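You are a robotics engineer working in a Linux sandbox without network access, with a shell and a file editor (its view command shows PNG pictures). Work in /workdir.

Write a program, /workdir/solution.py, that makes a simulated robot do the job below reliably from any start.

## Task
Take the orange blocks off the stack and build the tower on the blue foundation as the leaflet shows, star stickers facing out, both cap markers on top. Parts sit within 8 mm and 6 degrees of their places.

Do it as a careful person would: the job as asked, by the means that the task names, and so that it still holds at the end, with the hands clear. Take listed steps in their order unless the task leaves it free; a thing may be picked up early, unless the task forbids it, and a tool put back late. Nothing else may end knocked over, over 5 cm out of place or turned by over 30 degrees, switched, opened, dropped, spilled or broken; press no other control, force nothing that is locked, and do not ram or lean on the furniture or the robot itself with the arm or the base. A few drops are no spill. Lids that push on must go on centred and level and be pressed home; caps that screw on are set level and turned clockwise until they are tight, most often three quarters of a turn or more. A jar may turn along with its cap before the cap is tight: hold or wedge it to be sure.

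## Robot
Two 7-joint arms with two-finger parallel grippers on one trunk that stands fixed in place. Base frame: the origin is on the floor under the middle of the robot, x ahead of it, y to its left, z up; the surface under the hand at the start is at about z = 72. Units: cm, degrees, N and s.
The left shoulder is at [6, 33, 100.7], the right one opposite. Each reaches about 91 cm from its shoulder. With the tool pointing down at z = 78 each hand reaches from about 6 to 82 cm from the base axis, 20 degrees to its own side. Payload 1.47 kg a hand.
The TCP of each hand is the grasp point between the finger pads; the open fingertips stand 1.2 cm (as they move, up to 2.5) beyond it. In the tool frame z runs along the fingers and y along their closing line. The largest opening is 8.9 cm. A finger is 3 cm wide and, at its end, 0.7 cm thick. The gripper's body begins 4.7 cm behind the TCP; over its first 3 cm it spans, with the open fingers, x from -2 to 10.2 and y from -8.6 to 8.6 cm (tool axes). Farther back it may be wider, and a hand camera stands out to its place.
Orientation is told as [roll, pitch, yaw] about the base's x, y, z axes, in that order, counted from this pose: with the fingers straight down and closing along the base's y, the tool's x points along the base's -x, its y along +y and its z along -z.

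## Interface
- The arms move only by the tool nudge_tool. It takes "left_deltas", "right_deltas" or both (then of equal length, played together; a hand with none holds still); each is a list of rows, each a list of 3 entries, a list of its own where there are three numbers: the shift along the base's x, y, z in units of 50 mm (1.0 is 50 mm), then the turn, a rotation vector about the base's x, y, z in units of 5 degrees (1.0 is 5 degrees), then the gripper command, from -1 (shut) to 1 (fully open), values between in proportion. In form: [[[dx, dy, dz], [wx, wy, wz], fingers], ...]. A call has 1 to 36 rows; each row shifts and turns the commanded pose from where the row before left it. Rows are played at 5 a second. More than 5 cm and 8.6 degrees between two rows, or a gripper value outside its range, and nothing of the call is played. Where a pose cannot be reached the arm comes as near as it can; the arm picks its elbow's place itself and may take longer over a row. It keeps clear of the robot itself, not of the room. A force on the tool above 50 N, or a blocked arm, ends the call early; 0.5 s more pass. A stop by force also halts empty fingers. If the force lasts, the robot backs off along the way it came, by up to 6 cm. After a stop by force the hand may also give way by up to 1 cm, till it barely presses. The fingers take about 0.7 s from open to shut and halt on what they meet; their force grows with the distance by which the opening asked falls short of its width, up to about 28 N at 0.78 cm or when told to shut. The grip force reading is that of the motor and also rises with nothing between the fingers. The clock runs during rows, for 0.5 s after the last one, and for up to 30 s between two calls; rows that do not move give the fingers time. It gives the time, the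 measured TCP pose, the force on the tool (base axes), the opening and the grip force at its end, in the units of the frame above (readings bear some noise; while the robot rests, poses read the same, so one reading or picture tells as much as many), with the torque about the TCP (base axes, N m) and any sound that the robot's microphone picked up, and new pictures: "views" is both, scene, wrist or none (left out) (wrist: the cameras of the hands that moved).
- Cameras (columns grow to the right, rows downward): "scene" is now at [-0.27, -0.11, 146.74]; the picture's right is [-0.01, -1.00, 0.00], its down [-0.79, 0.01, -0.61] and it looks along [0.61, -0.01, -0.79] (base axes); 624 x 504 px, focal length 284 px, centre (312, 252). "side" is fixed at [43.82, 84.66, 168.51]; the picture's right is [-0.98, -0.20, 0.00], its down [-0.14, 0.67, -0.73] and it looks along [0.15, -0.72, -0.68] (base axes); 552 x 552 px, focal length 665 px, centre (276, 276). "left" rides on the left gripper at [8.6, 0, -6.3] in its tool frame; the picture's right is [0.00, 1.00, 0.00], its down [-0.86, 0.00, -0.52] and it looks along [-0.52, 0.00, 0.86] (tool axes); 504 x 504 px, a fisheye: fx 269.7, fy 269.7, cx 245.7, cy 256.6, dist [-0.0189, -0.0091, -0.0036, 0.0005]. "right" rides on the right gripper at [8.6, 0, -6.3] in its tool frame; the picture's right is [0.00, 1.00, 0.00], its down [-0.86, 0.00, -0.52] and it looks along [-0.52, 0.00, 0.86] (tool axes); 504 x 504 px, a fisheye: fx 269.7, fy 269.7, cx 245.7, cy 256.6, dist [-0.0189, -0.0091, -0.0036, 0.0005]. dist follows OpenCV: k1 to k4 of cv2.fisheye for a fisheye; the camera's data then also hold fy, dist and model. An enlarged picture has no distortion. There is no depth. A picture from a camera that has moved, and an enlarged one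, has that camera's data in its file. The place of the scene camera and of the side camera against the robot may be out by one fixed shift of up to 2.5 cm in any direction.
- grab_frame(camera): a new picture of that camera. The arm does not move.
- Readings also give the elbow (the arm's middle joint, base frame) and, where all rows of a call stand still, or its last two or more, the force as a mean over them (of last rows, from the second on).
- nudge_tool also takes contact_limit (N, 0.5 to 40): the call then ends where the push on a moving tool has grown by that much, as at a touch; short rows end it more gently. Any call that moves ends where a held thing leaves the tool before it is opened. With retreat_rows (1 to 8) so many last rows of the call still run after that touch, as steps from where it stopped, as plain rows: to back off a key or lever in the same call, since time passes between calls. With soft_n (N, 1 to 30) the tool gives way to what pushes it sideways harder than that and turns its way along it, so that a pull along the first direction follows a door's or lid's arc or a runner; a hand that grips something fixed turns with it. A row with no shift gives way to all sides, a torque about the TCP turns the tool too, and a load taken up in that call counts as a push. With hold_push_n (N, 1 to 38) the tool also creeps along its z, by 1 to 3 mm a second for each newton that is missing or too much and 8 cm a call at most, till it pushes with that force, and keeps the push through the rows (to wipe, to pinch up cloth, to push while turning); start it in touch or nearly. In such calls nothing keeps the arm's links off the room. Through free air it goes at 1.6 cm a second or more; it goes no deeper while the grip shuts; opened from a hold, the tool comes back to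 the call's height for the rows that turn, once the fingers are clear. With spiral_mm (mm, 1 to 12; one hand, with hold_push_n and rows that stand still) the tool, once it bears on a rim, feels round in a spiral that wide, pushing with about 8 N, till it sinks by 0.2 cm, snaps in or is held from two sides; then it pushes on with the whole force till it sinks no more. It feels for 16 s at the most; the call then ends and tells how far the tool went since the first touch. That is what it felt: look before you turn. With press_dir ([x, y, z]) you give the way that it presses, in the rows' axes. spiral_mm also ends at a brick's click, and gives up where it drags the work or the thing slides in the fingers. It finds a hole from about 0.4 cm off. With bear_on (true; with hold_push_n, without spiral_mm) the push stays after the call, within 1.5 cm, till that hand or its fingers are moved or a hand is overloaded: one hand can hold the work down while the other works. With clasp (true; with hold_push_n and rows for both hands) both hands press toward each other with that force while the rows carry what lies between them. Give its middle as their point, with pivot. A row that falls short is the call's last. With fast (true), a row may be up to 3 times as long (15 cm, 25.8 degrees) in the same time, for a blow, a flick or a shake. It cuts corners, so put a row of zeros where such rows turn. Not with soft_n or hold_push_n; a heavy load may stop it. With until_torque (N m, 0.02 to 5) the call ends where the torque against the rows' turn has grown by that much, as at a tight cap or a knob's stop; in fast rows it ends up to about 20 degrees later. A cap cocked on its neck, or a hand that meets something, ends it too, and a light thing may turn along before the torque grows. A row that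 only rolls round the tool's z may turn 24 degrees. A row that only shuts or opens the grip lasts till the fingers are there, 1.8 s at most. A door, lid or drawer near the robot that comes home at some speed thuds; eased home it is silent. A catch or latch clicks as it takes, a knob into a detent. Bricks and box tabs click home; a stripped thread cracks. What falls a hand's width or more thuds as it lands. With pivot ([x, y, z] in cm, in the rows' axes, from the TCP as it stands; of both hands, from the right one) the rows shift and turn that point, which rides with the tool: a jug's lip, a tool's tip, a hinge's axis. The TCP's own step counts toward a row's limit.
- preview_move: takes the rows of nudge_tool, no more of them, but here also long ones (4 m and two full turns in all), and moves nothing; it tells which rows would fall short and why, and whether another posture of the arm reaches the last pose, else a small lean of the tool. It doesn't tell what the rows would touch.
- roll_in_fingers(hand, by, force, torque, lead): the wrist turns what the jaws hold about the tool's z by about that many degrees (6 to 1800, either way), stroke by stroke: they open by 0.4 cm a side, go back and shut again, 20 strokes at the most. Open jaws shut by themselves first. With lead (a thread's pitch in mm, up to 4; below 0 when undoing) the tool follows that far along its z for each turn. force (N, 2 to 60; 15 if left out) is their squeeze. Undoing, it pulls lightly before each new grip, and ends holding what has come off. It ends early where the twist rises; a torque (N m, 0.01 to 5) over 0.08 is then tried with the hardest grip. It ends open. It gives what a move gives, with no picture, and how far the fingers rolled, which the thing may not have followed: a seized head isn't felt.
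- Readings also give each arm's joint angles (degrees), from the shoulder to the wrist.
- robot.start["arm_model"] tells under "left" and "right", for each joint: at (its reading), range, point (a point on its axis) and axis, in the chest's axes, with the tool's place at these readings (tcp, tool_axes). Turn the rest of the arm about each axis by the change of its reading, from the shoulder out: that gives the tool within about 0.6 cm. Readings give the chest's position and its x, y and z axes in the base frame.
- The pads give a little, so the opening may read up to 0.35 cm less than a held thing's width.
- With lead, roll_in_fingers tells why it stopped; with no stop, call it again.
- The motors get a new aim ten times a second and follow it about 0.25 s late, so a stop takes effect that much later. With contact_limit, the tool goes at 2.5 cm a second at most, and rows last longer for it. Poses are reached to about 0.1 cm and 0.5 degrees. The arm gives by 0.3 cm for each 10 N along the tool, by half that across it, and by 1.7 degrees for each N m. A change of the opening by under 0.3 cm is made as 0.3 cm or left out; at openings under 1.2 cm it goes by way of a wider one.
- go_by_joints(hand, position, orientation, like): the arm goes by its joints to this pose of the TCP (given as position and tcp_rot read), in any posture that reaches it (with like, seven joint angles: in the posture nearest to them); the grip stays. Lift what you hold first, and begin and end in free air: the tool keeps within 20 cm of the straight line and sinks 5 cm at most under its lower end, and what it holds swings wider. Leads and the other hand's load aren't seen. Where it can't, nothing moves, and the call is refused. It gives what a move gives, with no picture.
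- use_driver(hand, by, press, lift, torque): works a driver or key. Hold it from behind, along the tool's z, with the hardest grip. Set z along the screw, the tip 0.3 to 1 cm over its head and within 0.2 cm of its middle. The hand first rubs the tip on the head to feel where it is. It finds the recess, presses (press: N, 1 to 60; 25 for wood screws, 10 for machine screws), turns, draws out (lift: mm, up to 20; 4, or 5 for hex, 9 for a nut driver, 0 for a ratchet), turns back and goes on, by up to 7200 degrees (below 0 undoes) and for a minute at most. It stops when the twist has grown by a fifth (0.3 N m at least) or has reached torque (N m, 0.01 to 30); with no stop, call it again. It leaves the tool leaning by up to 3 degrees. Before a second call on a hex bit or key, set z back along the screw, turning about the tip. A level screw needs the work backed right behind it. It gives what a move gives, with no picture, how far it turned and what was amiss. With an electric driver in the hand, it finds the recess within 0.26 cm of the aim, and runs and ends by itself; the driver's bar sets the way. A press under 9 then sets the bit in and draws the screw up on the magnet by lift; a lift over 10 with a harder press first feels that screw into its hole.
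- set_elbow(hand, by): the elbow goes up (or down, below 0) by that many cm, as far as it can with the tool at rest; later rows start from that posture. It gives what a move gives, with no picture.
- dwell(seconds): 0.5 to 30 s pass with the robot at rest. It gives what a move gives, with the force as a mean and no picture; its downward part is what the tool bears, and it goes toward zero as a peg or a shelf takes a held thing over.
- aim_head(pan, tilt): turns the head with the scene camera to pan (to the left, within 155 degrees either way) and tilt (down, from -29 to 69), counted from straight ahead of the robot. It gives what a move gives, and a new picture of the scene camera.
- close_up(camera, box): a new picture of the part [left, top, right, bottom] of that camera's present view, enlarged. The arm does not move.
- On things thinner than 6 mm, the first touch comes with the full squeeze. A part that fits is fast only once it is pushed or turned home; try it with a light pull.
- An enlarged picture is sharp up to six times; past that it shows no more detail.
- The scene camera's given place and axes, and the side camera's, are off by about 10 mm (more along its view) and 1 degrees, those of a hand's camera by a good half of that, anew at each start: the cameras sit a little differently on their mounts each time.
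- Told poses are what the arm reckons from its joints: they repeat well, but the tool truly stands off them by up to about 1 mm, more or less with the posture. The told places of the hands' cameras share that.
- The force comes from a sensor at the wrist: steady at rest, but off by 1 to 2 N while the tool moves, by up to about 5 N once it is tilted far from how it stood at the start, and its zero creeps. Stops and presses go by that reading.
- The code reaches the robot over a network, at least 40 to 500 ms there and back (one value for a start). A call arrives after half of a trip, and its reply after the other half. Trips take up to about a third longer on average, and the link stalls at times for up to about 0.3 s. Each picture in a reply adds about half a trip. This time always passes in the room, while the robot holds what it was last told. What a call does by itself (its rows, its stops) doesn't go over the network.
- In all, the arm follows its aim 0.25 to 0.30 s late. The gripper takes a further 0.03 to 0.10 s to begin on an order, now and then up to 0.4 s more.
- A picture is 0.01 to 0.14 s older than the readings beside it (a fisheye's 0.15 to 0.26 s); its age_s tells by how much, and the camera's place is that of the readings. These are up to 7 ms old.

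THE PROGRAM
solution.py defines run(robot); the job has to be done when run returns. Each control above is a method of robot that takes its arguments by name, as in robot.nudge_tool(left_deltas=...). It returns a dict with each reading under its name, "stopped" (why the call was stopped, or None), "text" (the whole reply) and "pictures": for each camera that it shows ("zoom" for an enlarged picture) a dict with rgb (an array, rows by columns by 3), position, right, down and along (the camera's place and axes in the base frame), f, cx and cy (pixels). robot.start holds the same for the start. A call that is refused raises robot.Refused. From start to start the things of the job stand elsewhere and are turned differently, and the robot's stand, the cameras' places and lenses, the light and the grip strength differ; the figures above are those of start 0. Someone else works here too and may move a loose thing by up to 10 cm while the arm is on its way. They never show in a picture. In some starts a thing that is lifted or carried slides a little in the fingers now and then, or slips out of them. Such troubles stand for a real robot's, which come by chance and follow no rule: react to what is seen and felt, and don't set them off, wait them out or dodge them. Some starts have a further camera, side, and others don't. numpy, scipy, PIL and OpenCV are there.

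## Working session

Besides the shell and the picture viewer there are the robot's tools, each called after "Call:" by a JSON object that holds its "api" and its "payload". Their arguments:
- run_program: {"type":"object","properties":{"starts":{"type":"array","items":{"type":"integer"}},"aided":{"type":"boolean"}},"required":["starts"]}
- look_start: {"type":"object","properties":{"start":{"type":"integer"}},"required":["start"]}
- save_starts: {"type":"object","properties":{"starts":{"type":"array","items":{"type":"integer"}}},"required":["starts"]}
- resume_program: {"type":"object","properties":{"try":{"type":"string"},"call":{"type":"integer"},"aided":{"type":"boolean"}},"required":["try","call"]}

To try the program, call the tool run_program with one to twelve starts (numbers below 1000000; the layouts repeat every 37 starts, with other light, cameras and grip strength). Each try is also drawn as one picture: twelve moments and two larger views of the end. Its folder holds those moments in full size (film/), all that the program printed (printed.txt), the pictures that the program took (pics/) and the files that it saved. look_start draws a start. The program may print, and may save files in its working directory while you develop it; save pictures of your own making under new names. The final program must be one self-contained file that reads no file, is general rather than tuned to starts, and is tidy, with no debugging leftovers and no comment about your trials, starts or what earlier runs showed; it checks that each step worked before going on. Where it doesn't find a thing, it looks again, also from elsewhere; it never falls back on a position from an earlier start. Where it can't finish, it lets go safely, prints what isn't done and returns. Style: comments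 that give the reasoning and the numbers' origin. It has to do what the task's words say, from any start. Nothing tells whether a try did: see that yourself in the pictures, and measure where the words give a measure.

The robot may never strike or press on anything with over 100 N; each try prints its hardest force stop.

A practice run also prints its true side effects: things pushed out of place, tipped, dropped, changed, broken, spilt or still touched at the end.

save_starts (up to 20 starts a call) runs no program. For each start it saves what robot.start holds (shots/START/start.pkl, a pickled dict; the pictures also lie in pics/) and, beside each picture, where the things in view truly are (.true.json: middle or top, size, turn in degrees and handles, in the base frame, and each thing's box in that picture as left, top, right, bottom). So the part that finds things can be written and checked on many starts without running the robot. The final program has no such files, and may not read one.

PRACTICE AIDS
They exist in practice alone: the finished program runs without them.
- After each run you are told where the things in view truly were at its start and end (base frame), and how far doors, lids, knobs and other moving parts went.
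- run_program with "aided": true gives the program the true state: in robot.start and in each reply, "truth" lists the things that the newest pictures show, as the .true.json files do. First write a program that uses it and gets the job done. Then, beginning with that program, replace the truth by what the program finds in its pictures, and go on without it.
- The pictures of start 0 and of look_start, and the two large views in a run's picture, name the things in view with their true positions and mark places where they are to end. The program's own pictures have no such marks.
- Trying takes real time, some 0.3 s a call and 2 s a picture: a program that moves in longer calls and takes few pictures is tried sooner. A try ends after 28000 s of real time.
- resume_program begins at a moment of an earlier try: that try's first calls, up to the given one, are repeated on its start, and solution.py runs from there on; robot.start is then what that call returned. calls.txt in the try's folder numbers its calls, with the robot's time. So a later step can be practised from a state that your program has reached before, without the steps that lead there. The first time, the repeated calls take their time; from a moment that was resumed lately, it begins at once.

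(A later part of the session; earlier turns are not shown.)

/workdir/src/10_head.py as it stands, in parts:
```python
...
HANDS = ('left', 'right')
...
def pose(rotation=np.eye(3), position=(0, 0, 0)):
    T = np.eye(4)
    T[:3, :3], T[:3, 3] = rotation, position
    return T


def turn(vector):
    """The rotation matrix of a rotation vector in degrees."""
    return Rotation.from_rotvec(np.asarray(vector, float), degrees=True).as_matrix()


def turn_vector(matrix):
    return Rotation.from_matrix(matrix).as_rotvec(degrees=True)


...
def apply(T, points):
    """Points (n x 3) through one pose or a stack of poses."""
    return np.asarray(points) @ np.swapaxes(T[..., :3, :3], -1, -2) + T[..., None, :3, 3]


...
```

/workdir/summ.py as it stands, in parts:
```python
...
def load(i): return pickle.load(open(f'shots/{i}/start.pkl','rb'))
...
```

Call:
{"api": "run_program", "payload": {"starts": [5,29,0,1,13,14,15,25,4,18,34,8], "aided": true}}

```text
start 5: the program ran to its end; ended at 338 s after 129 calls; force stops 0; side effects: tower block7 is still touched; picture: runs/013_start5/film.png
truly, at the start (base frame, cm): foundation plate middle [73.8, -11.6, 74.8], turned -170.0 degrees; practice block middle [50.1, 37.5, 91.5], turned -89.0 degrees; practice block middle [70.7, 37.7, 91.5], turned -89.0 degrees; practice block middle [50.0, 47.8, 91.5], turned -89.0 degrees; practice block middle [70.6, 48.0, 91.5], turned -89.0 degrees; practice block middle [50.1, 37.5, 81.3], turned -89.0 degrees; practice block middle [70.7, 37.7, 81.3], turned -89.0 degrees; practice block middle [50.0, 47.8, 81.3], turned -89.0 degrees; practice block middle [70.6, 48.0, 81.3], turned -89.0 degrees; starred practice block middle [50.2, 27.2, 81.3],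 turned -89.0 degrees; starred practice block middle [70.8, 27.4, 81.3], turned -89.0 degrees; cap marker middle [55.1, -40.2, 76.7], turned -89.0 degrees; cap marker middle [69.7, -49.1, 76.7], turned 92.0 degrees
truly, at the end (base frame, cm): foundation plate middle [73.8, -11.6, 74.8], turned -170.0 degrees; practice block middle [89.0, -8.9, 81.3], turned -170.0 degrees; practice block middle [78.8, -10.7, 81.3], turned -171.0 degrees; practice block middle [58.6, -14.2, 81.3], turned -170.0 degrees; practice block middle [68.7, -12.5, 81.3], turned -171.0 degrees; practice block middle [84.7, -15.1, 91.5], turned -80.0 degrees; practice block middle [62.7, -8.4, 91.5], turned -80.0 degrees; practice block middle [83.1, -4.9, 91.5], turned -81.0 degrees; practice block middle [63.8, -15.1, 107.3], turned -81.0 degrees; starred practice block middle [50.2, 27.2, 81.3], turned -89.0 degrees; starred practice block middle [70.8, 27.4, 81.3], turned -89.0 degrees; cap marker middle [55.1, -40.2, 76.7], turned -89.0 degrees; cap marker middle [69.7, -49.1, 76.7], turned 92.0 degrees
   TROUBLE the left arm fell short of its goal by 12.6 cm and 1 degrees 5.33 [ 58.71 -15.87 114.  ]
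gave up: trouble while holding
done 338.0 real 497

start 29: the program ran to its end; ended at 495 s after 187 calls; force stops 0; side effects: none; picture: runs/013_start29/film.png
truly, at the start (base frame, cm): foundation plate middle [52.5, -4.6, 74.8], turned -175.0 degrees; practice block middle [49.3, 29.7, 91.5], turned -79.0 degrees; practice block middle [69.5, 33.8, 91.5], turned -79.0 degrees; practice block middle [47.2, 39.8, 91.5], turned -79.0 degrees; practice block middle [67.5, 43.9, 91.5], turned -79.0 degrees; practice block middle [49.3, 29.7, 81.3], turned -79.0 degrees; practice block middle [69.5, 33.8, 81.3], turned -79.0 degrees; practice block middle [47.2, 39.8, 81.3], turned -79.0 degrees; practice block middle [67.5, 43.9, 81.3], turned -79.0 degrees; starred practice block middle [51.3, 19.6, 81.3], turned -79.0 degrees; starred practice block middle [71.5, 23.6, 81.3], turned -79.0 degrees; cap marker middle [43.1, -36.7, 76.7], turned 173.0 degrees; cap marker middle [57.2, -31.5, 76.7], turned 172.0 degrees
truly, at the end (base frame, cm): foundation plate middle [52.5, -4.6, 74.8], turned -175.0 degrees; practice block middle [57.7, -4.2, 81.3], turned -175.0 degrees; practice block middle [67.9, -3.3, 81.3], turned -175.0 degrees; practice block middle [47.5, -5.1, 81.3], turned -175.0 degrees; practice block middle [37.1, -5.9, 81.3], turned -174.0 degrees; practice block middle [41.9, -0.3, 91.5], turned -85.0 degrees; practice block middle [62.4, 1.4, 91.5], turned -85.0 degrees; practice block middle [63.3, -8.8, 91.5], turned -84.0 degrees; practice block middle [42.7, -10.6, 91.5], turned -85.0 degrees; starred practice block middle [52.9, -9.6, 101.7], turned -85.0 degrees; starred practice block middle [52.0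, 0.5, 101.7], turned 95.0 degrees; cap marker middle [46.9, 0.0, 110.2], turned -175.0 degrees; cap marker middle [58.0, -9.3, 110.2], turned -175.0 degrees
done 494.6 real 705

start 0: the program ran to its end; ended at 351 s after 129 calls; force stops 0; side effects: tower block7 is still touched; picture: runs/013_start0/film.png
truly, at the start (base frame, cm): foundation plate middle [69.6, -9.6, 74.8], turned 11.0 degrees; practice block middle [55.4, 24.9, 91.5], turned -85.0 degrees; practice block middle [76.0, 26.7, 91.5], turned -85.0 degrees; practice block middle [54.6, 35.2, 91.5], turned -85.0 degrees; practice block middle [75.1, 37.0, 91.5], turned -85.0 degrees; practice block middle [55.4, 24.9, 81.3], turned -85.0 degrees; practice block middle [76.0, 26.7, 81.3], turned -85.0 degrees; practice block middle [54.6, 35.2, 81.3], turned -85.0 degrees; practice block middle [75.1, 37.0, 81.3], turned -85.0 degrees; starred practice block middle [56.3, 14.6, 81.3], turned -85.0 degrees; starred practice block middle [76.9, 16.4, 81.3], turned -85.0 degrees; cap marker middle [60.4, -49.8, 76.7], turned 119.0 degrees; cap marker middle [59.3, -34.5, 76.7], turned 44.0 degrees
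truly, at the end (base frame, cm): foundation plate middle [69.6, -9.6, 74.8], turned 11.0 degrees; practice block middle [84.7, -6.8, 81.3], turned -169.0 degrees; practice block middle [54.5, -12.5, 81.3], turned -169.0 degrees; practice block middle [74.7, -8.7, 81.3], turned -169.0 degrees; practice block middle [64.5, -10.6, 81.3], turned -169.0 degrees; practice block middle [58.5, -6.5, 91.5], turned -79.0 degrees; practice block middle [78.8, -2.6, 91.5], turned -79.0 degrees; practice block middle [80.5, -12.9, 91.5], turned -79.0 degrees; practice block middle [61.1, -12.1, 107.3], turned -80.0 degrees; starred practice block middle [56.3, 14.6, 81.3], turned -85.0 degrees; starred practice block middle [76.9, 16.4, 81.3], turned -85.0 degrees; cap marker middle [60.4, -49.8, 76.7], turned 119.0 degrees; cap marker middle [59.3, -34.5, 76.7], turned 44.0 degrees
   TROUBLE the left arm fell short of its goal by 13.4 cm and 1 degrees 5.33 [ 56.07 -13.23 114.11]
gave up: trouble while holding
done 350.7 real 504

start 1: the program ran to its end; ended at 515 s after 205 calls; force stops 0; side effects: tower cap0 is still touched; picture: runs/013_start1/film.png
truly, at the start (base frame, cm): foundation plate middle [71.3, -8.3, 74.8], turned -161.0 degrees; practice block middle [49.9, 33.4, 91.5], turned -78.0 degrees; practice block middle [70.1, 37.9, 91.5], turned -78.0 degrees; practice block middle [47.7, 43.5, 91.5], turned -78.0 degrees; practice block middle [67.9, 47.9, 91.5], turned -78.0 degrees; practice block middle [49.9, 33.4, 81.3], turned -78.0 degrees; practice block middle [70.1, 37.9, 81.3], turned -78.0 degrees; practice block middle [47.7, 43.5, 81.3], turned -78.0 degrees; practice block middle [67.9, 47.9, 81.3], turned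 -78.0 degrees; starred practice block middle [52.1, 23.4, 81.3], turned -78.0 degrees; starred practice block middle [72.3, 27.8, 81.3], turned -78.0 degrees; cap marker middle [61.0, -51.6, 76.7], turned -172.0 degrees; cap marker middle [52.4, -39.5, 76.7], turned -159.0 degrees
truly, at the end (base frame, cm): foundation plate middle [71.3, -8.3, 74.8], turned -161.0 degrees; practice block middle [85.9, -3.2, 81.3], turned -161.0 degrees; practice block middle [76.2, -6.6, 81.3], turned -161.0 degrees; practice block middle [66.3, -9.8, 81.3], turned -160.0 degrees; practice block middle [56.8, -13.3, 81.3], turned -161.0 degrees; practice block middle [59.9, -6.8, 91.5], turned -71.0 degrees; practice block middle [79.4, -0.2, 91.5], turned -71.0 degrees; practice block middle [63.2, -16.6, 91.5], turned -71.0 degrees; practice block middle [82.7, -9.8, 91.5], turned -71.0 degrees; starred practice block middle [69.6, -3.5, 101.7], turned 109.0 degrees; starred practice block middle [73.0, -13.1, 101.7], turned -70.0 degrees; cap marker middle [70.8, -28.1, 108.5], turned -166.0 degrees; cap marker middle [64.7, -5.1, 110.2], turned -161.0 degrees
   TROUBLE the right arm was stopped: stopped in row 5 (right hand): the held thing left the tool; the commanded pose is now the measured one 0.0 [ 51.28 -34.57  92.53]
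   TROUBLE the right arm fell short of its goal by 18.8 cm and 5 degrees 0.82 [ 69.47 -24.36 112.94]
gave up: trouble while holding
done 514.8 real 702

start 13: the program ran to its end; ended at 202 s after 78 calls; force stops 0; side effects: none; picture: runs/013_start13/film.png
truly, at the start (base frame, cm): foundation plate middle [45.5, -31.9, 74.8], turned 84.0 degrees; practice block middle [53.1, 22.1, 91.5], turned -89.0 degrees; practice block middle [73.8, 22.4, 91.5], turned -89.0 degrees; practice block middle [53.0, 32.4, 91.5], turned -89.0 degrees; practice block middle [73.6, 32.7, 91.5], turned -89.0 degrees; practice block middle [53.1, 22.1, 81.3], turned -89.0 degrees; practice block middle [73.8, 22.4, 81.3], turned -89.0 degrees; practice block middle [53.0, 32.4, 81.3], turned -89.0 degrees; practice block middle [73.6, 32.7, 81.3], turned -89.0 degrees; starred practice block middle [53.3, 11.8, 81.3], turned -89.0 degrees; starred practice block middle [73.9, 12.1, 81.3], turned -89.0 degrees; cap marker middle [49.2, -66.0, 76.7], turned 126.0 degrees; cap marker middle [79.3, -28.2, 76.7], turned -23.0 degrees
truly, at the end (base frame, cm): foundation plate middle [45.5, -31.9, 74.8], turned 84.0 degrees; practice block middle [44.0, -47.2, 81.3], turned -96.0 degrees; practice block middle [73.9, 18.7, 92.8], turned -87.0 degrees; practice block middle [53.0, 32.4, 91.5], turned -89.0 degrees; practice block middle [73.6, 32.7, 91.5], turned -89.0 degrees; practice block middle [53.1, 22.1, 81.3], turned -89.0 degrees; practice block middle [73.8, 22.4, 81.3], turned -89.0 degrees; practice block middle [53.0, 32.4, 81.3], turned -89.0 degrees; practice block middle [73.6, 32.7, 81.3], turned -89.0 degrees; starred practice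 block middle [53.3, 11.8, 81.3], turned -89.0 degrees; starred practice block middle [73.9, 12.1, 81.3], turned -89.0 degrees; cap marker middle [49.2, -66.0, 76.7], turned 126.0 degrees; cap marker middle [59.8, -1.9, 76.7], turned 0.0 degrees
   TROUBLE the left arm was stopped: stopped in row 5 (left hand): the held thing left the tool; the commanded pose is now the measured one 0.0 [ 66.06  15.59 103.96]
   lost block [73.8  22.4  85.15] [{'name': 'practice block', 'centre': [73.9, 18.7, 92.8], 'size': [10.1, 20.3, 12.7], 'yaw': -87.0, 'tilt': 18, 'foot_top_z': [85.2, 100.4]}]
gave up: lost
done 201.8 real 257

start 14: the program ran to its end; ended at 325 s after 135 calls; force stops 0; side effects: tower block6 is still touched; picture: runs/013_start14/film.png
truly, at the start (base frame, cm): foundation plate middle [69.8, -13.3, 74.8], turned -163.0 degrees; practice block middle [46.6, 34.0, 91.5], turned -91.0 degrees; practice block middle [67.2, 33.6, 91.5], turned -91.0 degrees; practice block middle [46.8, 44.3, 91.5], turned -91.0 degrees; practice block middle [67.4, 43.9, 91.5], turned -91.0 degrees; practice block middle [46.6, 34.0, 81.3], turned -91.0 degrees; practice block middle [67.2, 33.6, 81.3], turned -91.0 degrees; practice block middle [46.8, 44.3, 81.3], turned -91.0 degrees; practice block middle [67.4, 43.9, 81.3], turned -91.0 degrees; starred practice block middle [46.4, 23.7, 81.3], turned -91.0 degrees; starred practice block middle [67.0, 23.3, 81.3], turned -91.0 degrees; cap marker middle [41.3, -46.1, 76.7], turned -4.0 degrees; cap marker middle [65.6, -49.0, 76.7], turned -28.0 degrees
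truly, at the end (base frame, cm): foundation plate middle [69.8, -13.3, 74.8], turned -163.0 degrees; practice block middle [84.6, -8.8, 81.3], turned -163.0 degrees; practice block middle [74.7, -11.8, 81.3], turned -163.0 degrees; practice block middle [54.6, -17.9, 81.5], turned -163.0 degrees; practice block middle [64.5, -15.0, 81.5], turned -163.0 degrees; practice block middle [57.9, -11.4, 91.7], turned -73.0 degrees; practice block middle [78.1, -5.2, 91.5], turned -73.0 degrees; practice block middle [79.2, -15.7, 98.5], turned -73.0 degrees; practice block middle [60.2, -21.5, 92.2], turned -73.0 degrees; starred practice block middle [46.4, 23.7, 81.3], turned -91.0 degrees; starred practice block middle [67.0, 23.3, 81.3], turned -91.0 degrees; cap marker middle [41.3, -46.1, 76.7], turned -4.0 degrees; cap marker middle [65.6, -49.0, 76.7], turned -28.0 degrees
gave up: not seated
done 325.4 real 510

start 15: the program ran to its end; ended at 118 s after 43 calls; force stops 0; side effects: tower block1 is still touched; picture: runs/013_start15/film.png
truly, at the start (base frame, cm): foundation plate middle [68.3, -7.0, 74.8], turned -38.0 degrees; practice block middle [50.8, 39.3, 91.5], turned -100.0 degrees; practice block middle [71.1, 35.8, 91.5], turned -100.0 degrees; practice block middle [52.6, 49.5, 91.5], turned -100.0 degrees; practice block middle [72.9, 46.0, 91.5], turned -100.0 degrees; practice block middle [50.8, 39.3, 81.3], turned -100.0 degrees; practice block middle [71.1, 35.8, 81.3], turned -100.0 degrees; practice block middle [52.6, 49.5, 81.3], turned -100.0 degrees; practice block middle [72.9, 46.0, 81.3], turned -100.0 degrees; starred practice block middle [49.0, 29.2, 81.3], turned -100.0 degrees; starred practice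 block middle [69.4, 25.6, 81.3], turned -100.0 degrees; cap marker middle [39.6, -42.0, 76.7], turned 82.0 degrees; cap marker middle [64.2, -37.7, 76.7], turned -53.0 degrees
truly, at the end (base frame, cm): foundation plate middle [68.3, -7.0, 74.8], turned -38.0 degrees; practice block middle [80.5, -16.5, 81.3], turned 142.0 degrees; practice block middle [70.9, -7.9, 86.9], turned -40.0 degrees; practice block middle [52.6, 49.5, 91.5], turned -100.0 degrees; practice block middle [72.9, 46.0, 91.5], turned -100.0 degrees; practice block middle [50.8, 39.3, 81.3], turned -100.0 degrees; practice block middle [71.1, 35.8, 81.3], turned -100.0 degrees; practice block middle [52.6, 49.5, 81.3], turned -100.0 degrees; practice block middle [72.9, 46.0, 81.3], turned -100.0 degrees; starred practice block middle [49.0, 29.2, 81.3], turned -100.0 degrees; starred practice block middle [69.4, 25.6, 81.3], turned -100.0 degrees; cap marker middle [39.6, -42.0, 76.7], turned 82.0 degrees; cap marker middle [64.2, -37.7, 76.7], turned -53.0 degrees
   TROUBLE the left arm fell short of its goal by 2.1 cm and 2 degrees 5.25 [ 67.82 -11.84  93.76]
gave up: trouble while holding
done 117.4 real 145

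start 25: the program ran to its end; ended at 591 s after 217 calls; force stops 0; side effects: none; picture: runs/013_start25/film.png
truly, at the start (base frame, cm): foundation plate middle [73.7, -7.5, 74.8], turned 176.0 degrees; practice block middle [53.4, 26.3, 91.5], turned -84.0 degrees; practice block middle [73.9, 28.5, 91.5], turned -84.0 degrees; practice block middle [52.3, 36.5, 91.5], turned -84.0 degrees; practice block middle [72.8, 38.7, 91.5], turned -84.0 degrees; practice block middle [53.4, 26.3, 81.3], turned -84.0 degrees; practice block middle [73.9, 28.5, 81.3], turned -84.0 degrees; practice block middle [52.3, 36.5, 81.3], turned -84.0 degrees; practice block middle [72.8, 38.7, 81.3], turned -84.0 degrees; starred practice block middle [54.5, 16.0, 81.3], turned -84.0 degrees; starred practice block middle [75.0, 18.2, 81.3], turned -84.0 degrees; cap marker middle [63.0, -63.1, 76.7], turned -4.0 degrees; cap marker middle [59.3, -29.9, 76.7], turned -178.0 degrees
truly, at the end (base frame, cm): foundation plate middle [73.7, -7.5, 74.8], turned 176.0 degrees; practice block middle [88.9, -8.5, 81.3], turned 176.0 degrees; practice block middle [58.3, -6.5, 81.3], turned 176.0 degrees; practice block middle [68.4, -7.1, 81.3], turned 176.0 degrees; practice block middle [78.7, -7.8, 81.3], turned 176.0 degrees; practice block middle [84.0, -3.1, 91.5], turned -94.0 degrees; practice block middle [63.8, -1.5, 91.5], turned -94.0 degrees; practice block middle [83.4, -13.4, 91.5], turned -94.0 degrees; practice block middle [63.1, -11.9, 91.5], turned -94.0 degrees; starred practice block middle [73.3, -12.7, 101.7], turned -94.0 degrees; starred practice block middle [74.0, -2.4, 101.7], turned 86.0 degrees; cap marker middle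 [68.9, -1.9, 110.2], turned 86.0 degrees; cap marker middle [78.4, -13.0, 110.2], turned 176.0 degrees
done 591.4 real 808

start 4: the program ran to its end; ended at 549 s after 222 calls; force stops 0; side effects: none; picture: runs/013_start4/film.png
truly, at the start (base frame, cm): foundation plate middle [56.1, -22.3, 74.8], turned -162.0 degrees; practice block middle [54.9, 25.6, 91.5], turned -105.0 degrees; practice block middle [74.8, 20.1, 91.5], turned -105.0 degrees; practice block middle [57.6, 35.5, 91.5], turned -105.0 degrees; practice block middle [77.5, 30.1, 91.5], turned -105.0 degrees; practice block middle [54.9, 25.6, 81.3], turned -105.0 degrees; practice block middle [74.8, 20.1, 81.3], turned -105.0 degrees; practice block middle [57.6, 35.5, 81.3], turned -105.0 degrees; practice block middle [77.5, 30.1, 81.3], turned -105.0 degrees; starred practice block middle [52.2, 15.6, 81.3], turned -105.0 degrees; starred practice block middle [72.1, 10.2, 81.3], turned -105.0 degrees; cap marker middle [43.5, -49.3, 76.7], turned 111.0 degrees; cap marker middle [74.7, -49.0, 76.7], turned 173.0 degrees
truly, at the end (base frame, cm): foundation plate middle [56.1, -22.3, 74.8], turned -162.0 degrees; practice block middle [41.3, -27.0, 81.3], turned -163.0 degrees; practice block middle [70.9, -17.6, 81.3], turned -162.0 degrees; practice block middle [51.2, -23.9, 81.3], turned -162.0 degrees; practice block middle [61.0, -20.7, 81.3], turned -162.0 degrees; practice block middle [64.2, -14.1, 91.5], turned -72.0 degrees; practice block middle [44.7, -20.5, 91.5], turned -73.0 degrees; practice block middle [67.4, -24.0, 91.5], turned -72.0 degrees; practice block middle [48.0, -30.4, 91.5], turned 108.0 degrees; starred practice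 block middle [57.6, -27.2, 101.7], turned -72.0 degrees; starred practice block middle [54.5, -17.4, 101.7], turned 108.0 degrees; cap marker middle [49.6, -19.0, 110.2], turned 108.0 degrees; cap marker middle [62.6, -25.7, 110.2], turned -162.0 degrees
   TROUBLE the grip on a block failed 7.4 [52.84 35.87 97.09]
done 548.7 real 743

start 18: the program ran to its end; ended at 127 s after 43 calls; force stops 0; side effects: tower block1 is still touched; picture: runs/013_start18/film.png
truly, at the start (base frame, cm): foundation plate middle [73.0, -10.3, 74.8], turned 90.0 degrees; practice block middle [49.5, 32.3, 91.5], turned -86.0 degrees; practice block middle [70.1, 33.9, 91.5], turned -86.0 degrees; practice block middle [48.7, 42.6, 91.5], turned -86.0 degrees; practice block middle [69.3, 44.2, 91.5], turned -86.0 degrees; practice block middle [49.5, 32.3, 81.3], turned -86.0 degrees; practice block middle [70.1, 33.9, 81.3], turned -86.0 degrees; practice block middle [48.7, 42.6, 81.3], turned -86.0 degrees; practice block middle [69.3, 44.2, 81.3], turned -86.0 degrees; starred practice block middle [50.3, 22.0, 81.3], turned -86.0 degrees; starred practice block middle [70.9, 23.6, 81.3], turned -86.0 degrees; cap marker middle [36.7, -49.8, 76.7], turned 71.0 degrees; cap marker middle [57.2, -44.7, 76.7], turned -64.0 degrees
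truly, at the end (base frame, cm): foundation plate middle [73.0, -10.3, 74.8], turned 90.0 degrees; practice block middle [73.1, -25.8, 81.3], turned -90.0 degrees; practice block middle [73.2, -7.4, 87.7], turned -88.0 degrees; practice block middle [49.2, 42.7, 91.5], turned -87.0 degrees; practice block middle [69.7, 44.1, 91.5], turned -85.0 degrees; practice block middle [49.9, 31.9, 81.3], turned -85.0 degrees; practice block middle [70.5, 33.8, 81.3], turned -86.0 degrees; practice block middle [49.0, 42.5, 81.3], turned -87.0 degrees; practice block middle [69.5, 44.1, 81.3], turned -85.0 degrees; starred practice block middle [50.6, 21.8, 81.3], turned -85.0 degrees; starred practice block middle [71.1, 23.5, 81.3], turned -85.0 degrees; cap marker middle [36.7, -49.8, 76.7], turned 71.0 degrees; cap marker middle [57.2, -44.7, 76.7], turned -64.0 degrees
   TROUBLE the left arm was stopped: stopped in row 22 (left hand): the arm was blocked (forearm on something outside); the commanded pose is now the measured one 5.28 [68.02 -6.76 94.38]
gave up: trouble while holding
done 126.8 real 155

start 34: the program ran to its end; ended at 250 s after 102 calls; force stops 0; side effects: tower block5 is still touched; picture: runs/013_start34/film.png
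truly, at the start (base frame, cm): foundation plate middle [48.7, -14.5, 74.8], turned -167.0 degrees; practice block middle [44.0, 22.0, 91.5], turned -79.0 degrees; practice block middle [64.5, 25.4, 91.5], turned -79.0 degrees; practice block middle [42.0, 32.6, 91.5], turned -81.0 degrees; practice block middle [62.3, 35.7, 91.5], turned -80.0 degrees; practice block middle [44.0, 22.1, 81.3], turned -80.0 degrees; practice block middle [64.4, 25.5, 81.3], turned -80.0 degrees; practice block middle [42.2, 32.5, 81.3], turned -81.0 degrees; practice block middle [62.5, 35.8, 81.3], turned -80.0 degrees; starred practice block middle [45.8, 12.0, 81.3], turned -80.0 degrees; starred practice block middle [66.2, 15.4, 81.3], turned -80.0 degrees; cap marker middle [58.5, -49.8, 76.7], turned -118.0 degrees; cap marker middle [63.7, -37.4, 76.7], turned 86.0 degrees; leaflet middle [80.6, -54.0, 85.3], turned -92.0 degrees
truly, at the end (base frame, cm): foundation plate middle [48.7, -14.5, 74.8], turned -167.0 degrees; practice block middle [63.8, -11.0, 81.3], turned -167.0 degrees; practice block middle [53.7, -13.4, 81.3], turned -167.0 degrees; practice block middle [43.7, -15.7, 81.3], turned -167.0 degrees; practice block middle [33.6, -17.9, 81.3], turned -167.0 degrees; practice block middle [37.4, -11.7, 91.5], turned -77.0 degrees; practice block middle [59.8, -2.3, 97.1], turned -77.0 degrees; practice block middle [42.2, 32.5, 81.3], turned -81.0 degrees; practice block middle [62.5, 35.8, 81.3], turned -80.0 degrees; starred practice block middle [45.8, 12.0, 81.3], turned -80.0 degrees; starred practice block middle [66.2, 15.4, 81.3], turned -80.0 degrees; cap marker middle [58.5, -49.8, 76.7], turned -118.0 degrees; cap marker middle [63.7, -37.4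, 76.7], turned 86.0 degrees; stack plate middle [54.2, 24.0, 74.8], turned -81.0 degrees
   TROUBLE the left arm fell short of its goal by 4.8 cm and 0 degrees 5.32 [ 54.8   -3.34 103.33]
gave up: trouble while holding
done 250.4 real 343

start 8: the program ran to its end; ended at 441 s after 186 calls; force stops 0; side effects: none; picture: runs/013_start8/film.png
truly, at the start (base frame, cm): foundation plate middle [65.9, -24.0, 74.8], turned 5.0 degrees; practice block middle [45.6, 13.1, 91.5], turned -97.0 degrees; practice block middle [66.0, 10.4, 91.5], turned -97.0 degrees; practice block middle [46.9, 23.3, 91.5], turned -97.0 degrees; practice block middle [67.3, 20.7, 91.5], turned -97.0 degrees; practice block middle [45.6, 13.1, 81.3], turned -97.0 degrees; practice block middle [66.0, 10.4, 81.3], turned -97.0 degrees; practice block middle [46.9, 23.3, 81.3], turned -97.0 degrees; practice block middle [67.3, 20.7, 81.3], turned -97.0 degrees; starred practice block middle [44.3, 2.8, 81.3], turned -97.0 degrees; starred practice block middle [64.7, 0.2, 81.3], turned -97.0 degrees; cap marker middle [33.4, -48.2, 76.7], turned -24.0 degrees; cap marker middle [51.3, -52.2, 76.7], turned 134.0 degrees
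truly, at the end (base frame, cm): foundation plate middle [65.9, -24.0, 74.8], turned 5.0 degrees; practice block middle [71.1, -23.5, 81.3], turned -175.0 degrees; practice block middle [81.3, -22.7, 81.3], turned -175.0 degrees; practice block middle [60.8, -24.5, 81.3], turned -176.0 degrees; practice block middle [50.4, -25.3, 81.3], turned -175.0 degrees; practice block middle [75.7, -18.0, 91.5], turned -85.0 degrees; practice block middle [76.4, -28.3, 91.5], turned -86.0 degrees; practice block middle [55.2, -19.6, 91.5], turned -85.0 degrees; practice block middle [56.1, -30.0, 91.5], turned -85.0 degrees; starred practice block middle [65.5, -18.8, 101.7], turned 95.0 degrees; starred practice block middle [66.4, -29.0, 101.7], turned -85.0 degrees; cap marker middle [60.3, -19.2, 110.2], turned 95.0 degrees; cap marker middle [71.5, -28.8, 110.2], turned -176.0 degrees
done 441.2 real 644
```

```bash
cd /workdir && cat > showlog.py <<'E'
import json,sys,numpy as np
d=sys.argv[1]; L=[json.loads(l) for l in open(f'runs/{d}/log.jsonl')]
a=int(sys.argv[2]); b=int(sys.argv[3]) if len(sys.argv)>3 else None
for r in (L[a:b] if a<0 else L[a-1:b]):
    q=r['reply']; hs=[k.split('_')[0] for k in r['args'] if k.endswith('deltas')] or ([r['args']['hand']] if 'hand' in r['args'] else [])
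    if not hs: continue
    h=hs[0]; rows=r['args'].get(h+'_deltas',[])
    print(r['n'],q['t'],h[0],len(rows),'p',q[h+'_position'],q[h+'_tcp_rot'],'q',np.round(q[h+'_joint angles']).astype(int).tolist(),'e',np.round(q[h+'_elbow']).astype(int).tolist(),'F',q[h+'_contact_force'],q[h+'_finger_gap'],[x[:170] for x in q['extra'] if 'joints allow' not in x])
E
for s in 5 0 1 15 18 34; do echo == $s; python3 showlog.py 013_start$s -10; done
```

```text
== 5
120 311.2 r 22 p [28.97, -50.0, 122.01] [-0.1, 0.2, 60.2] q [58, 50, -145, 98, 31, 122, 40] e [19, -18, 123] F [0.7, 0.7, 0.0] 8.88 []
121 316.3 l 22 p [44.52, 50.46, 95.33] [0.2, 17.1, -148.9] q [43, -40, -60, 141, -50, 54, 44] e [-3, 48, 125] F [-0.4, -0.1, 0.4] 7.4 []
122 320.9 l 20 p [65.44, 50.93, 95.26] [0.1, 40.0, 90.9] q [122, -76, -91, 50, -38, 101, -90] e [25, 54, 108] F [-2.3, -0.8, 1.0] 7.4 []
124 325.6 l 19 p [65.46, 48.08, 87.98] [0.2, 40.0, 90.9] q [116, -82, -93, 65, -41, 90, -88] e [23, 57, 105] F [-2.1, -0.7, 0.6] 7.4 []
125 327.0 l 2 p [65.45, 48.08, 88.03] [0.2, 40.0, 90.9] q [116, -81, -93, 65, -41, 90, -88] e [23, 57, 105] F [-2.1, -0.4, 1.1] 5.33 []
126 328.8 l 6 p [65.52, 48.02, 91.73] [0.4, 40.0, 91.1] q [117, -79, -91, 62, -39, 93, -87] e [24, 56, 106] F [-2.1, -0.8, -1.6] 5.33 []
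127 333.4 l 20 p [61.44, 9.28, 103.75] [0.3, 39.8, 96.1] q [130, -64, -84, 97, -38, 61, -42] e [27, 50, 114] F [-1.6, -0.5, -0.9] 5.33 []
128 336.9 l 20 p [58.71, -15.87, 114.0] [0.1, 39.9, 99.3] q [176, -57, -92, 62, -45, 66, -22] e [31, 30, 117] F [-2.4, -0.9, -1.1] 5.33 ['left hand out of reach, approached as far as the arm can: row 14 (row 14: joint 1 at its end (1 is at the shoulder); short by 1.9 cm and 0.0 degrees)']
== 0
120 322.3 r 22 p [28.9, -50.07, 122.06] [0.0, 0.1, 60.2] q [59, 49, -145, 98, 31, 121, 41] e [18, -18, 123] F [-0.1, 0.2, -0.1] 8.89 []
121 327.5 l 22 p [46.46, 45.1, 95.64] [0.3, 12.6, -147.3] q [56, -40, -62, 136, -48, 61, 53] e [1, 50, 125] F [-0.3, 0.0, -0.7] 7.36 []
122 332.3 l 20 p [69.82, 38.44, 95.64] [0.2, 30.1, 95.0] q [127, -72, -92, 65, -44, 87, -72] e [27, 52, 110] F [0.4, 1.3, -0.6] 7.36 []
124 337.3 l 19 p [70.01, 36.29, 88.06] [0.2, 30.1, 95.1] q [125, -77, -95, 73, -48, 78, -70] e [27, 53, 107] F [0.2, 1.3, -0.6] 7.36 []
125 338.9 l 2 p [70.02, 36.3, 88.11] [0.1, 30.1, 95.1] q [125, -77, -95, 73, -48, 78, -70] e [27, 53, 107] F [0.6, 1.3, -0.9] 5.33 []
126 340.9 l 6 p [70.02, 36.31, 91.81] [0.4, 30.1, 95.2] q [126, -74, -93, 70, -46, 82, -70] e [27, 53, 108] F [0.2, 1.0, -3.0] 5.33 []
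127 345.6 l 20 p [62.0, 7.76, 109.84] [0.1, 29.9, 97.9] q [141, -56, -83, 80, -40, 76, -36] e [28, 44, 118] F [0.4, 1.2, -2.9] 5.33 []
128 349.4 l 18 p [56.07, -13.23, 114.11] [0.3, 30.3, 100.7] q [175, -51, -93, 62, -44, 76, -18] e [30, 30, 119] F [0.0, 1.2, -3.1] 5.33 ['left hand out of reach, approached as far as the arm can: row 11 (row 11: joint 1 at its end (1 is at the shoulder); short by 2.2 cm and 0.0 degrees)']
== 1
196 492.6 r 8 p [60.99, -2.28, 122.35] [0.2, 29.9, -160.8] q [82, 24, -72, 70, 25, 71, -3] e [13, -20, 127] F [-0.3, -0.1, -0.4] 3.4 []
199 500.6 r 29 p [57.2, -48.25, 88.3] [-0.2, 39.9, -172.3] q [120, -9, -134, 134, 74, 9, -95] e [13, -38, 129] F [-0.2, -0.3, -0.3] 3.4 []
201 505.6 r 20 p [60.07, -47.81, 81.18] [-0.1, 40.0, -172.2] q [122, -32, -130, 119, 106, -6, -137] e [19, -47, 124] F [-0.2, -0.2, -0.3] 3.4 []
202 507.2 r 2 p [60.05, -47.76, 81.15] [-0.2, 39.9, -172.3] q [122, -32, -130, 119, 106, -6, -137] e [19, -47, 124] F [0.0, -0.3, -0.3] 0.82 []
203 509.1 r 6 p [60.05, -47.78, 84.87] [-0.2, 39.9, -172.3] q [104, -49, -103, 118, 97, -27, -139] e [16, -54, 119] F [0.0, -0.2, -1.3] 0.82 []
204 513.6 r 27 p [69.47, -24.36, 112.94] [-0.2, 39.9, -165.8] q [175, -55, -95, 24, 105, -80, -173] e [31, -30, 117] F [0.2, -0.1, -1.1] 0.82 ['right hand out of reach, approached as far as the arm can: row 17 (row 17: joint 1 at its end (1 is at the shoulder); short by 0.6 cm and 0.0 degrees)']
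== 15
35 90.8 r 30 p [28.96, -50.02, 122.05] [-0.1, -0.2, 60.2] q [88, 37, -151, 100, 18, 112, 59] e [9, -19, 127] F [0.0, 0.3, -0.7] 8.89 []
36 95.8 l 21 p [46.16, 44.93, 105.86] [0.1, 13.7, -160.7] q [49, -40, -49, 126, -36, 72, 32] e [-2, 48, 125] F [0.3, -0.2, -0.4] 7.41 []
37 100.5 l 20 p [66.42, 38.85, 105.8] [0.0, 29.9, 80.2] q [139, -63, -93, 40, -38, 110, -87] e [29, 46, 114] F [-0.9, 1.2, 0.1] 7.41 []
39 105.6 l 20 p [65.93, 36.64, 98.3] [0.0, 29.9, 79.8] q [127, -68, -91, 65, -39, 96, -83] e [27, 51, 112] F [-0.6, 1.2, -0.2] 7.41 []
40 107.1 l 2 p [65.93, 36.6, 98.34] [0.0, 29.9, 79.8] q [127, -68, -91, 65, -39, 96, -83] e [27, 51, 112] F [-0.7, 1.2, 0.1] 5.28 []
41 109.5 l 8 p [65.68, 34.99, 101.98] [0.2, 29.9, 79.9] q [130, -65, -90, 62, -38, 99, -81] e [27, 50, 113] F [-0.6, 1.3, -2.0] 5.28 []
42 116.2 l 28 p [67.82, -11.84, 93.76] [0.3, 29.9, 140.1] q [175, -77, -90, 69, -91, 68, 27] e [35, 30, 107] F [0.5, 0.5, -2.4] 5.25 ['left hand out of reach, approached as far as the arm can: row 26 (row 26: joint 1 at its end (1 is at the shoulder); short by 1.0 cm and 1.0 degrees)']
== 18
34 94.4 r 20 p [45.73, -40.49, 95.74] [-0.1, 13.0, 150.2] q [4, -21, -13, 142, -13, 46, 30] e [0, -35, 130] F [0.1, -0.2, -0.4] 8.88 []
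35 99.8 r 22 p [29.0, -49.97, 122.04] [0.0, 0.0, 60.2] q [-21, -29, -9, 101, -5, 108, 89] e [-3, -30, 129] F [-0.1, -0.2, -0.2] 8.88 []
36 104.8 l 20 p [45.29, 44.27, 105.55] [0.0, 22.8, -153.9] q [23, -36, -30, 137, -31, 56, 34] e [-6, 41, 127] F [0.8, -0.9, 0.8] 7.41 []
37 109.5 l 19 p [64.68, 37.64, 104.8] [0.4, 50.2, 94.1] q [114, -66, -90, 74, -18, 84, -77] e [22, 55, 113] F [0.6, 0.2, 0.1] 7.41 []
39 115.1 l 20 p [64.91, 34.26, 98.18] [0.4, 50.1, 94.2] q [112, -70, -93, 85, -21, 74, -77] e [21, 57, 111] F [0.7, 0.0, 0.3] 7.41 []
40 116.9 l 2 p [64.9, 34.24, 98.26] [0.4, 50.2, 94.2] q [112, -70, -93, 85, -21, 74, -77] e [21, 57, 111] F [0.6, 0.0, 0.2] 5.28 []
41 119.3 l 7 p [64.99, 32.58, 101.99] [0.0, 49.9, 93.9] q [114, -67, -90, 84, -20, 75, -74] e [22, 56, 112] F [0.5, 0.0, -1.8] 5.28 []
42 125.4 l 24 p [68.02, -6.76, 94.38] [-0.6, 50.0, 90.6] q [162, -68, -108, 75, -22, 44, -59] e [34, 37, 110] F [0.5, 0.1, -1.6] 5.28 ['the left forearm leant on something, up to 44 N', 'hardest press of base, trunk or arm so far: 36 N', 'stops so far: 1', 'stopped in row 22 (left hand): the arm was blocked (forearm on something outside); the commanded pose is now the measured one']
== 34
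93 223.3 r 20 p [30.54, -33.09, 105.93] [-0.1, 0.0, 162.3] q [116, 64, -146, 137, 31, 101, -24] e [-2, -10, 117] F [0.0, 0.3, 0.0] 8.85 []
94 228.1 r 21 p [28.94, -50.05, 121.96] [-0.2, 0.1, 60.0] q [65, 46, -145, 99, 28, 118, 46] e [16, -18, 124] F [0.0, 0.1, 0.0] 8.85 []
95 232.9 l 21 p [41.92, 39.24, 95.78] [0.1, 0.2, -145.2] q [56, -39, -56, 136, -33, 71, 54] e [1, 49, 125] F [-0.1, 0.4, 0.0] 7.36 []
96 237.3 l 19 p [59.27, 24.64, 95.69] [0.2, 0.1, 100.2] q [127, -45, -96, 98, -45, 80, -41] e [23, 47, 121] F [0.1, 0.4, 0.1] 7.36 []
98 241.9 l 19 p [59.32, 24.63, 87.55] [0.2, 0.1, 100.3] q [128, -50, -103, 105, -52, 71, -38] e [24, 48, 119] F [0.1, 0.1, 0.1] 7.36 []
99 243.3 l 2 p [59.33, 24.63, 87.58] [0.2, 0.2, 99.9] q [128, -50, -102, 105, -52, 71, -38] e [24, 48, 119] F [-0.1, 0.2, 0.0] 5.32 []
100 245.1 l 6 p [59.27, 24.6, 91.23] [0.3, 0.2, 99.9] q [128, -48, -99, 102, -48, 75, -40] e [24, 47, 120] F [0.2, 0.3, -1.9] 5.32 []
101 249.3 l 20 p [54.8, -3.34, 103.33] [0.0, 0.4, 102.6] q [175, -57, -91, 65, -59, 102, -14] e [31, 30, 117] F [0.5, 0.5, -1.9] 5.32 ['left hand out of reach, approached as far as the arm can: row 17 (row 17: joint 1 at its end (1 is at the shoulder); short by 2.3 cm and 0.0 degrees)']
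```

```bash
cd /workdir && python3 showlog.py 013_start5 1 60 | cut -c1-130 | grep -v " 2 p"
```

```text
1 1.4 r 4 p [37.12, -12.37, 116.72] [0.0, 0.0, -30.8] q [52, -18, -14, 101, -4, 96, -111] e [5, -37, 130] F [-0.2, 0.1, -0.1] 8.88
2 6.5 r 22 p [32.98, -31.61, 116.66] [-0.1, -0.2, -168.6] q [15, -36, -7, 115, -4, 101, -3] e [-6, -37, 128] F [-0.2, 0.2, -0.1] 8
3 11.7 r 23 p [28.9, -49.95, 122.0] [0.2, 0.1, 60.2] q [-27, -29, -5, 101, -3, 108, 87] e [-3, -29, 129] F [0.1, 0.0, 0.2] 8.88 []
4 15.2 l 14 p [28.94, 49.99, 121.96] [-0.1, 0.0, -59.9] q [-37, -28, 0, 101, 0, 108, 83] e [-1, 27, 129] F [0.0, 0.2, -0.5] 8.88 [
6 20.1 l 20 p [44.02, 43.98, 122.05] [0.1, 45.2, -179.8] q [7, -48, -19, 132, -7, 49, -9] e [-12, 37, 124] F [-1.6, -0.6, 2.6] 8.8
8 23.5 l 13 p [44.05, 15.95, 122.01] [-0.1, 39.9, 139.9] q [31, -37, -9, 124, 7, 54, -20] e [-5, 41, 127] F [-2.4, -1.0, 2.3] 8.88
10 26.7 l 12 p [45.98, 8.02, 122.05] [0.0, 0.0, 90.2] q [43, 8, -14, 64, 2, 108, -59] e [13, 28, 129] F [-0.1, 0.0, 0.0] 8.88 []
12 34.1 l 33 p [28.94, 49.93, 121.95] [0.3, 0.1, -60.1] q [-3, -32, -19, 101, -11, 109, 97] e [-5, 34, 128] F [0.0, 0.2, -0.2] 8.8
14 39.0 r 20 p [43.95, -43.99, 122.05] [-0.1, 45.1, -180.0] q [15, -50, -23, 131, -15, 51, -3] e [-12, -40, 123] F [-0.2, 0.1, 0.0
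16 42.4 r 13 p [43.98, -15.98, 121.98] [0.0, 40.1, -140.2] q [41, -39, -15, 125, 0, 54, -14] e [-4, -43, 127] F [-0.2, 0.2, 0.0] 8
18 45.6 r 12 p [46.01, -7.98, 122.02] [0.2, -0.1, -89.9] q [55, 9, -27, 65, 4, 107, -61] e [13, -27, 129] F [0.2, 0.5, -0.1] 8.88 
21 52.4 r 20 p [45.06, 33.32, 104.84] [0.0, 49.7, -89.1] q [60, 35, -9, 74, 53, 41, -68] e [17, -15, 122] F [-0.5, 0.1, 0.2] 7.4 [
23 57.2 r 20 p [44.87, 36.68, 98.23] [-0.2, 50.2, -89.2] q [60, 44, -5, 69, 56, 35, -72] e [18, -13, 118] F [-0.1, 0.4, 0.1] 7.4 [
25 61.0 r 8 p [43.32, 35.06, 101.92] [-0.4, 50.1, -89.3] q [60, 37, -5, 75, 54, 36, -70] e [17, -14, 121] F [-0.3, 0.7, -2.0] 5.28
26 66.1 r 22 p [62.49, 18.09, 103.83] [-0.5, 50.1, -124.6] q [56, 31, -19, 85, 53, 23, -53] e [18, -18, 123] F [-0.1, 0.6, -1.8] 5
27 70.9 r 21 p [87.43, -3.94, 92.37] [0.1, 50.2, -169.8] q [40, 70, -43, 48, 47, 23, -6] e [30, -17, 107] F [-0.5, 0.3, -2.1] 5.28
30 74.6 r 12 p [87.4, -4.02, 88.11] [-0.1, 50.3, -170.0] q [40, 75, -43, 48, 51, 20, -8] e [31, -17, 105] F [-0.2, 0.2, 0.0] 5.28 
32 78.5 r 8 p [83.9, -4.69, 94.67] [-0.2, 50.3, -170.1] q [48, 60, -43, 66, 51, 18, -14] e [27, -15, 112] F [0.1, 0.1, -0.1] 7.4 [
35 84.1 r 18 p [51.82, -31.13, 94.71] [0.1, 20.9, 113.9] q [98, 52, -101, 126, 38, 60, 44] e [8, -10, 119] F [0.3, 0.9, -0.3] 8.88
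36 88.7 r 20 p [28.98, -50.02, 122.01] [0.1, 0.0, 59.9] q [84, 38, -149, 100, 20, 113, 57] e [10, -19, 127] F [0.3, 0.2, -0.2] 8.8
37 93.4 l 20 p [65.55, 33.48, 104.73] [-0.4, 50.0, -89.5] q [16, 33, 2, 70, -48, 96, 112] e [25, 27, 122] F [1.6, 0.8, -1.2] 7.4 [
39 98.0 l 19 p [65.6, 36.92, 98.09] [0.3, 50.1, -88.9] q [13, 32, 1, 81, -49, 86, 117] e [25, 28, 123] F [1.6, 1.1, -0.8] 7.4 []
41 101.7 l 8 p [65.65, 35.29, 101.87] [0.1, 50.0, -89.2] q [15, 32, 1, 75, -48, 91, 114] e [25, 28, 123] F [1.9, 1.2, -2.9] 5.33 [
42 108.1 l 29 p [75.7, -5.97, 92.14] [0.2, 50.3, -170.4] q [28, 51, 12, 64, -68, 44, 86] e [28, 20, 115] F [-1.6, -0.5, 0.6] 5.33 
45 112.2 l 15 p [77.33, -5.74, 87.91] [0.4, 50.4, -170.3] q [29, 58, 10, 60, -69, 42, 87] e [30, 19, 112] F [-1.4, -0.5, 1.9] 5.33
47 115.7 l 8 p [73.83, -6.3, 94.47] [0.4, 50.1, -169.8] q [30, 47, 12, 69, -67, 45, 86] e [27, 20, 117] F [-1.5, -0.3, 2.3] 7.45 [
50 122.9 l 26 p [65.49, 45.98, 105.85] [0.0, 29.9, -89.0] q [0, 25, -2, 74, -29, 82, 94] e [23, 33, 125] F [1.0, 0.6, -1.1] 7.45 [
52 127.5 l 19 p [65.51, 48.19, 98.28] [0.0, 30.0, -89.0] q [-2, 26, -3, 85, -30, 70, 97] e [24, 34, 125] F [0.8, 0.4, -0.8] 7.45 [
54 131.1 l 7 p [67.09, 48.17, 101.98] [0.1, 30.0, -89.0] q [-1, 29, -3, 75, -29, 77, 94] e [25, 34, 124] F [1.1, 0.5, -2.8] 5.28 [
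55 138.1 l 32 p [66.63, -7.78, 92.32] [0.2, 30.1, -170.1] q [27, 43, 19, 72, -45, 54, 72] e [26, 21, 119] F [-1.4, -0.6, -0.5] 5.2
58 142.3 l 15 p [68.16, -7.46, 88.13] [0.0, 30.1, -170.2] q [27, 48, 17, 70, -46, 50, 73] e [28, 20, 117] F [-1.3, -0.4, 1.0] 5.28
60 146.0 l 8 p [65.89, -7.88, 95.67] [0.0, 30.1, -170.2] q [28, 40, 19, 71, -43, 57, 70] e [25, 21, 120] F [-0.8, -0.3, 1.0] 7.4 [
```

```bash
cd /workdir && cat > iksim.py <<'E'
import json,sys,pickle,numpy as np
exec(open('/workdir/src/10_head.py').read())
class Kin:
    def __init__(s,start,h):
        m=start['arm_model'][h]; s.q0=np.array(m['at']); s.P=np.array(m['point'])+start['chest position']; s.A=np.array(m['axis']); s.A/=np.linalg.norm(s.A,axis=1)[:,None]
        s.T0=pose(Rotation.from_matrix(np.array(m['tool_axes']).T).as_matrix(),np.array(m['tcp'])+start['chest position']); s.rng=np.array(m['range'])
    def fk(s,q):
        M=np.eye(4); P=[];A=[]
        for k in range(7):
            P.append(apply(M,[s.P[k]])[0]); A.append(M[:3,:3]@s.A[k]); R=turn(s.A[k]*(q[k]-s.q0[k])); M=M@pose(R,s.P[k]-R@s.P[k])
        T=M@s.T0; P=np.array(P);A=np.array(A)
        return T,np.vstack([np.cross(A,T[:3,3]-P).T/100,A.T]),P
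    def step(s,q,G,W=np.ones(7)):
        for _ in range(4):
            T,J,P=s.fk(q); e=np.r_[(G[:3,3]-T[:3,3])/100,np.radians(turn_vector(G[:3,:3]@T[:3,:3].T))]
            q=q+np.degrees(W*(J.T@np.linalg.solve((J*W)@J.T+1e-5*np.eye(6),e)))
        return q
if __name__=='__main__':
    d=sys.argv[1]; st=pickle.load(open(f"shots/{int(d.split('start')[1])%37}/start.pkl",'rb')); K={h:Kin(st,h) for h in HANDS}
    prev=st
    for l in open(f'runs/{d}/log.jsonl'):
        r=json.loads(l); q=r['reply']
        if r['call']!='nudge_tool': continue
        h=[k for k in r['args'] if k.endswith('deltas')][0].split('_')[0]; rows=r['args'][h+'_deltas']
        if len(rows)>10 and not q['stopped']:
            j=np.array(prev[h+'_joint angles'],float); G=K[h].fk(j)[0]
            for a,w,g in rows:
                for _ in range(3): G=pose(turn(np.array(w)*5/3)@G[:3,:3],G[:3,3]+np.array(a)*5/3); j=K[h].step(j,G)
            print(r['n'],h[0],np.round(q[h+'_joint angles']).astype(int),np.round(j-q[h+'_joint angles']).astype(int))
        prev=q
E
python3 iksim.py 013_start5
```

```text
2 r [ 15 -36  -7 115  -4 101  -3] [0 0 0 0 0 0 0]
3 r [-27 -29  -5 101  -3 108  87] [0 0 0 0 0 0 0]
4 l [-37 -28   0 101   0 108  83] [0 0 0 0 0 0 0]
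6 l [  7 -48 -19 132  -7  49  -9] [0 0 0 0 0 0 0]
8 l [ 31 -37  -9 124   7  54 -20] [ 1  0 -1  0 -1  0  1]
10 l [ 43   8 -14  64   2 108 -59] [ 0  0 -1  0  0  0  0]
12 l [ -3 -32 -19 101 -11 109  97] [-1  1  0 -1  0  0  0]
14 r [ 15 -50 -23 131 -15  51  -3] [ 0  0  0  0 -1  0  0]
16 r [ 41 -39 -15 125   0  54 -14] [ 1  0 -1  0  0  0  0]
18 r [ 55   9 -27  65   4 107 -61] [0 0 1 0 0 0 0]
21 r [ 60  35  -9  74  53  41 -68] [-1  0  1  1 -1 -1  0]
23 r [ 60  44  -5  69  56  35 -72] [ 1  0 -1 -1  0  1  0]
26 r [ 56  31 -19  85  53  23 -53] [0 0 0 0 0 0 0]
27 r [ 40  70 -43  48  47  23  -6] [ 1  0 -1  0  2  0 -1]
35 r [  98   52 -101  126   38   60   44] [ 0  0  0  0  0 -1  0]
36 r [  84   38 -149  100   20  113   57] [1 0 0 0 0 0 0]
37 l [ 16  33   2  70 -48  96 112] [ 1  0 -1  0  0 -1  0]
39 l [ 13  32   1  81 -49  86 117] [0 0 1 0 0 0 0]
42 l [ 28  51  12  64 -68  44  86] [ 0  1  1 -1  0  1  0]
50 l [  0  25  -2  74 -29  82  94] [-1  0  1  0 -1  0  0]
52 l [ -2  26  -3  85 -30  70  97] [0 0 1 0 0 0 0]
55 l [ 27  43  19  72 -45  54  72] [ 1  0 -2  0  1  0  0]
63 l [-11 -13  -9 115  -2  78  72] [-1  0  1  0  0  0  0]
65 l [-11 -11  -9 126  -2  64  72] [0 0 0 0 0 0 0]
68 l [ 27  42  22  67 -15  74  58] [ 1  0 -2  0  1  0  0]
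76 l [ -20   32  -36   95   48  114 -153] [0 0 0 0 0 0 0]
78 l [ -17   33  -33  104   50  104 -156] [ 1  0 -1  0  0  0  0]
81 l [ 19  62 -12  35  70  67 -84] [ 0  0 -1  0  1  0  0]
89 l [  15   30  -33   82   28   77 -111] [ 1  0 -1  0  0  0  0]
91 l [  17   34  -32   89   32   66 -114] [-1  0  1  0 -1  0  0]
94 l [ 54  34 -26  66  24  75 -51] [-1  0  1  0  0  0  0]
102 l [ 54 -27 -28 124 -18  77  59] [0 0 0 0 0 0 0]
103 l [ 18 -36 -29 100 -18 112 107] [0 0 0 0 0 0 0]
104 r [ 141   74 -117  142   52   76   22] [0 0 0 0 0 0 0]
105 r [ 84  55 -54  67  81  58 -71] [  4   5 -11   0  10   6  -1]
107 r [ 81  64 -48  60  84  53 -71] [ 0  1 -2  0  1  1  0]
110 r [  68   38  -61   82   74   73 -103] [-1 -1  2  0 -1 -1  0]
111 r [  25   50  -54   58   83   93 -125] [0 0 0 0 0 0 0]
119 r [  92   62 -122  122   48   78  -26] [0 0 0 0 0 0 0]
120 r [  58   50 -145   98   31  122   40] [0 0 0 0 0 0 1]
121 l [ 43 -40 -60 141 -50  54  44] [1 0 0 0 0 0 0]
122 l [122 -76 -91  50 -38 101 -90] [ 0  0  1  0 -1  0  1]
124 l [116 -82 -93  65 -41  90 -88] [0 0 0 0 0 0 0]
127 l [130 -64 -84  97 -38  61 -42] [ 0  1  0  0  1  0 -1]
128 l [176 -57 -92  62 -45  66 -22] [  4  -4 -12   9  -1 -16   3]
```

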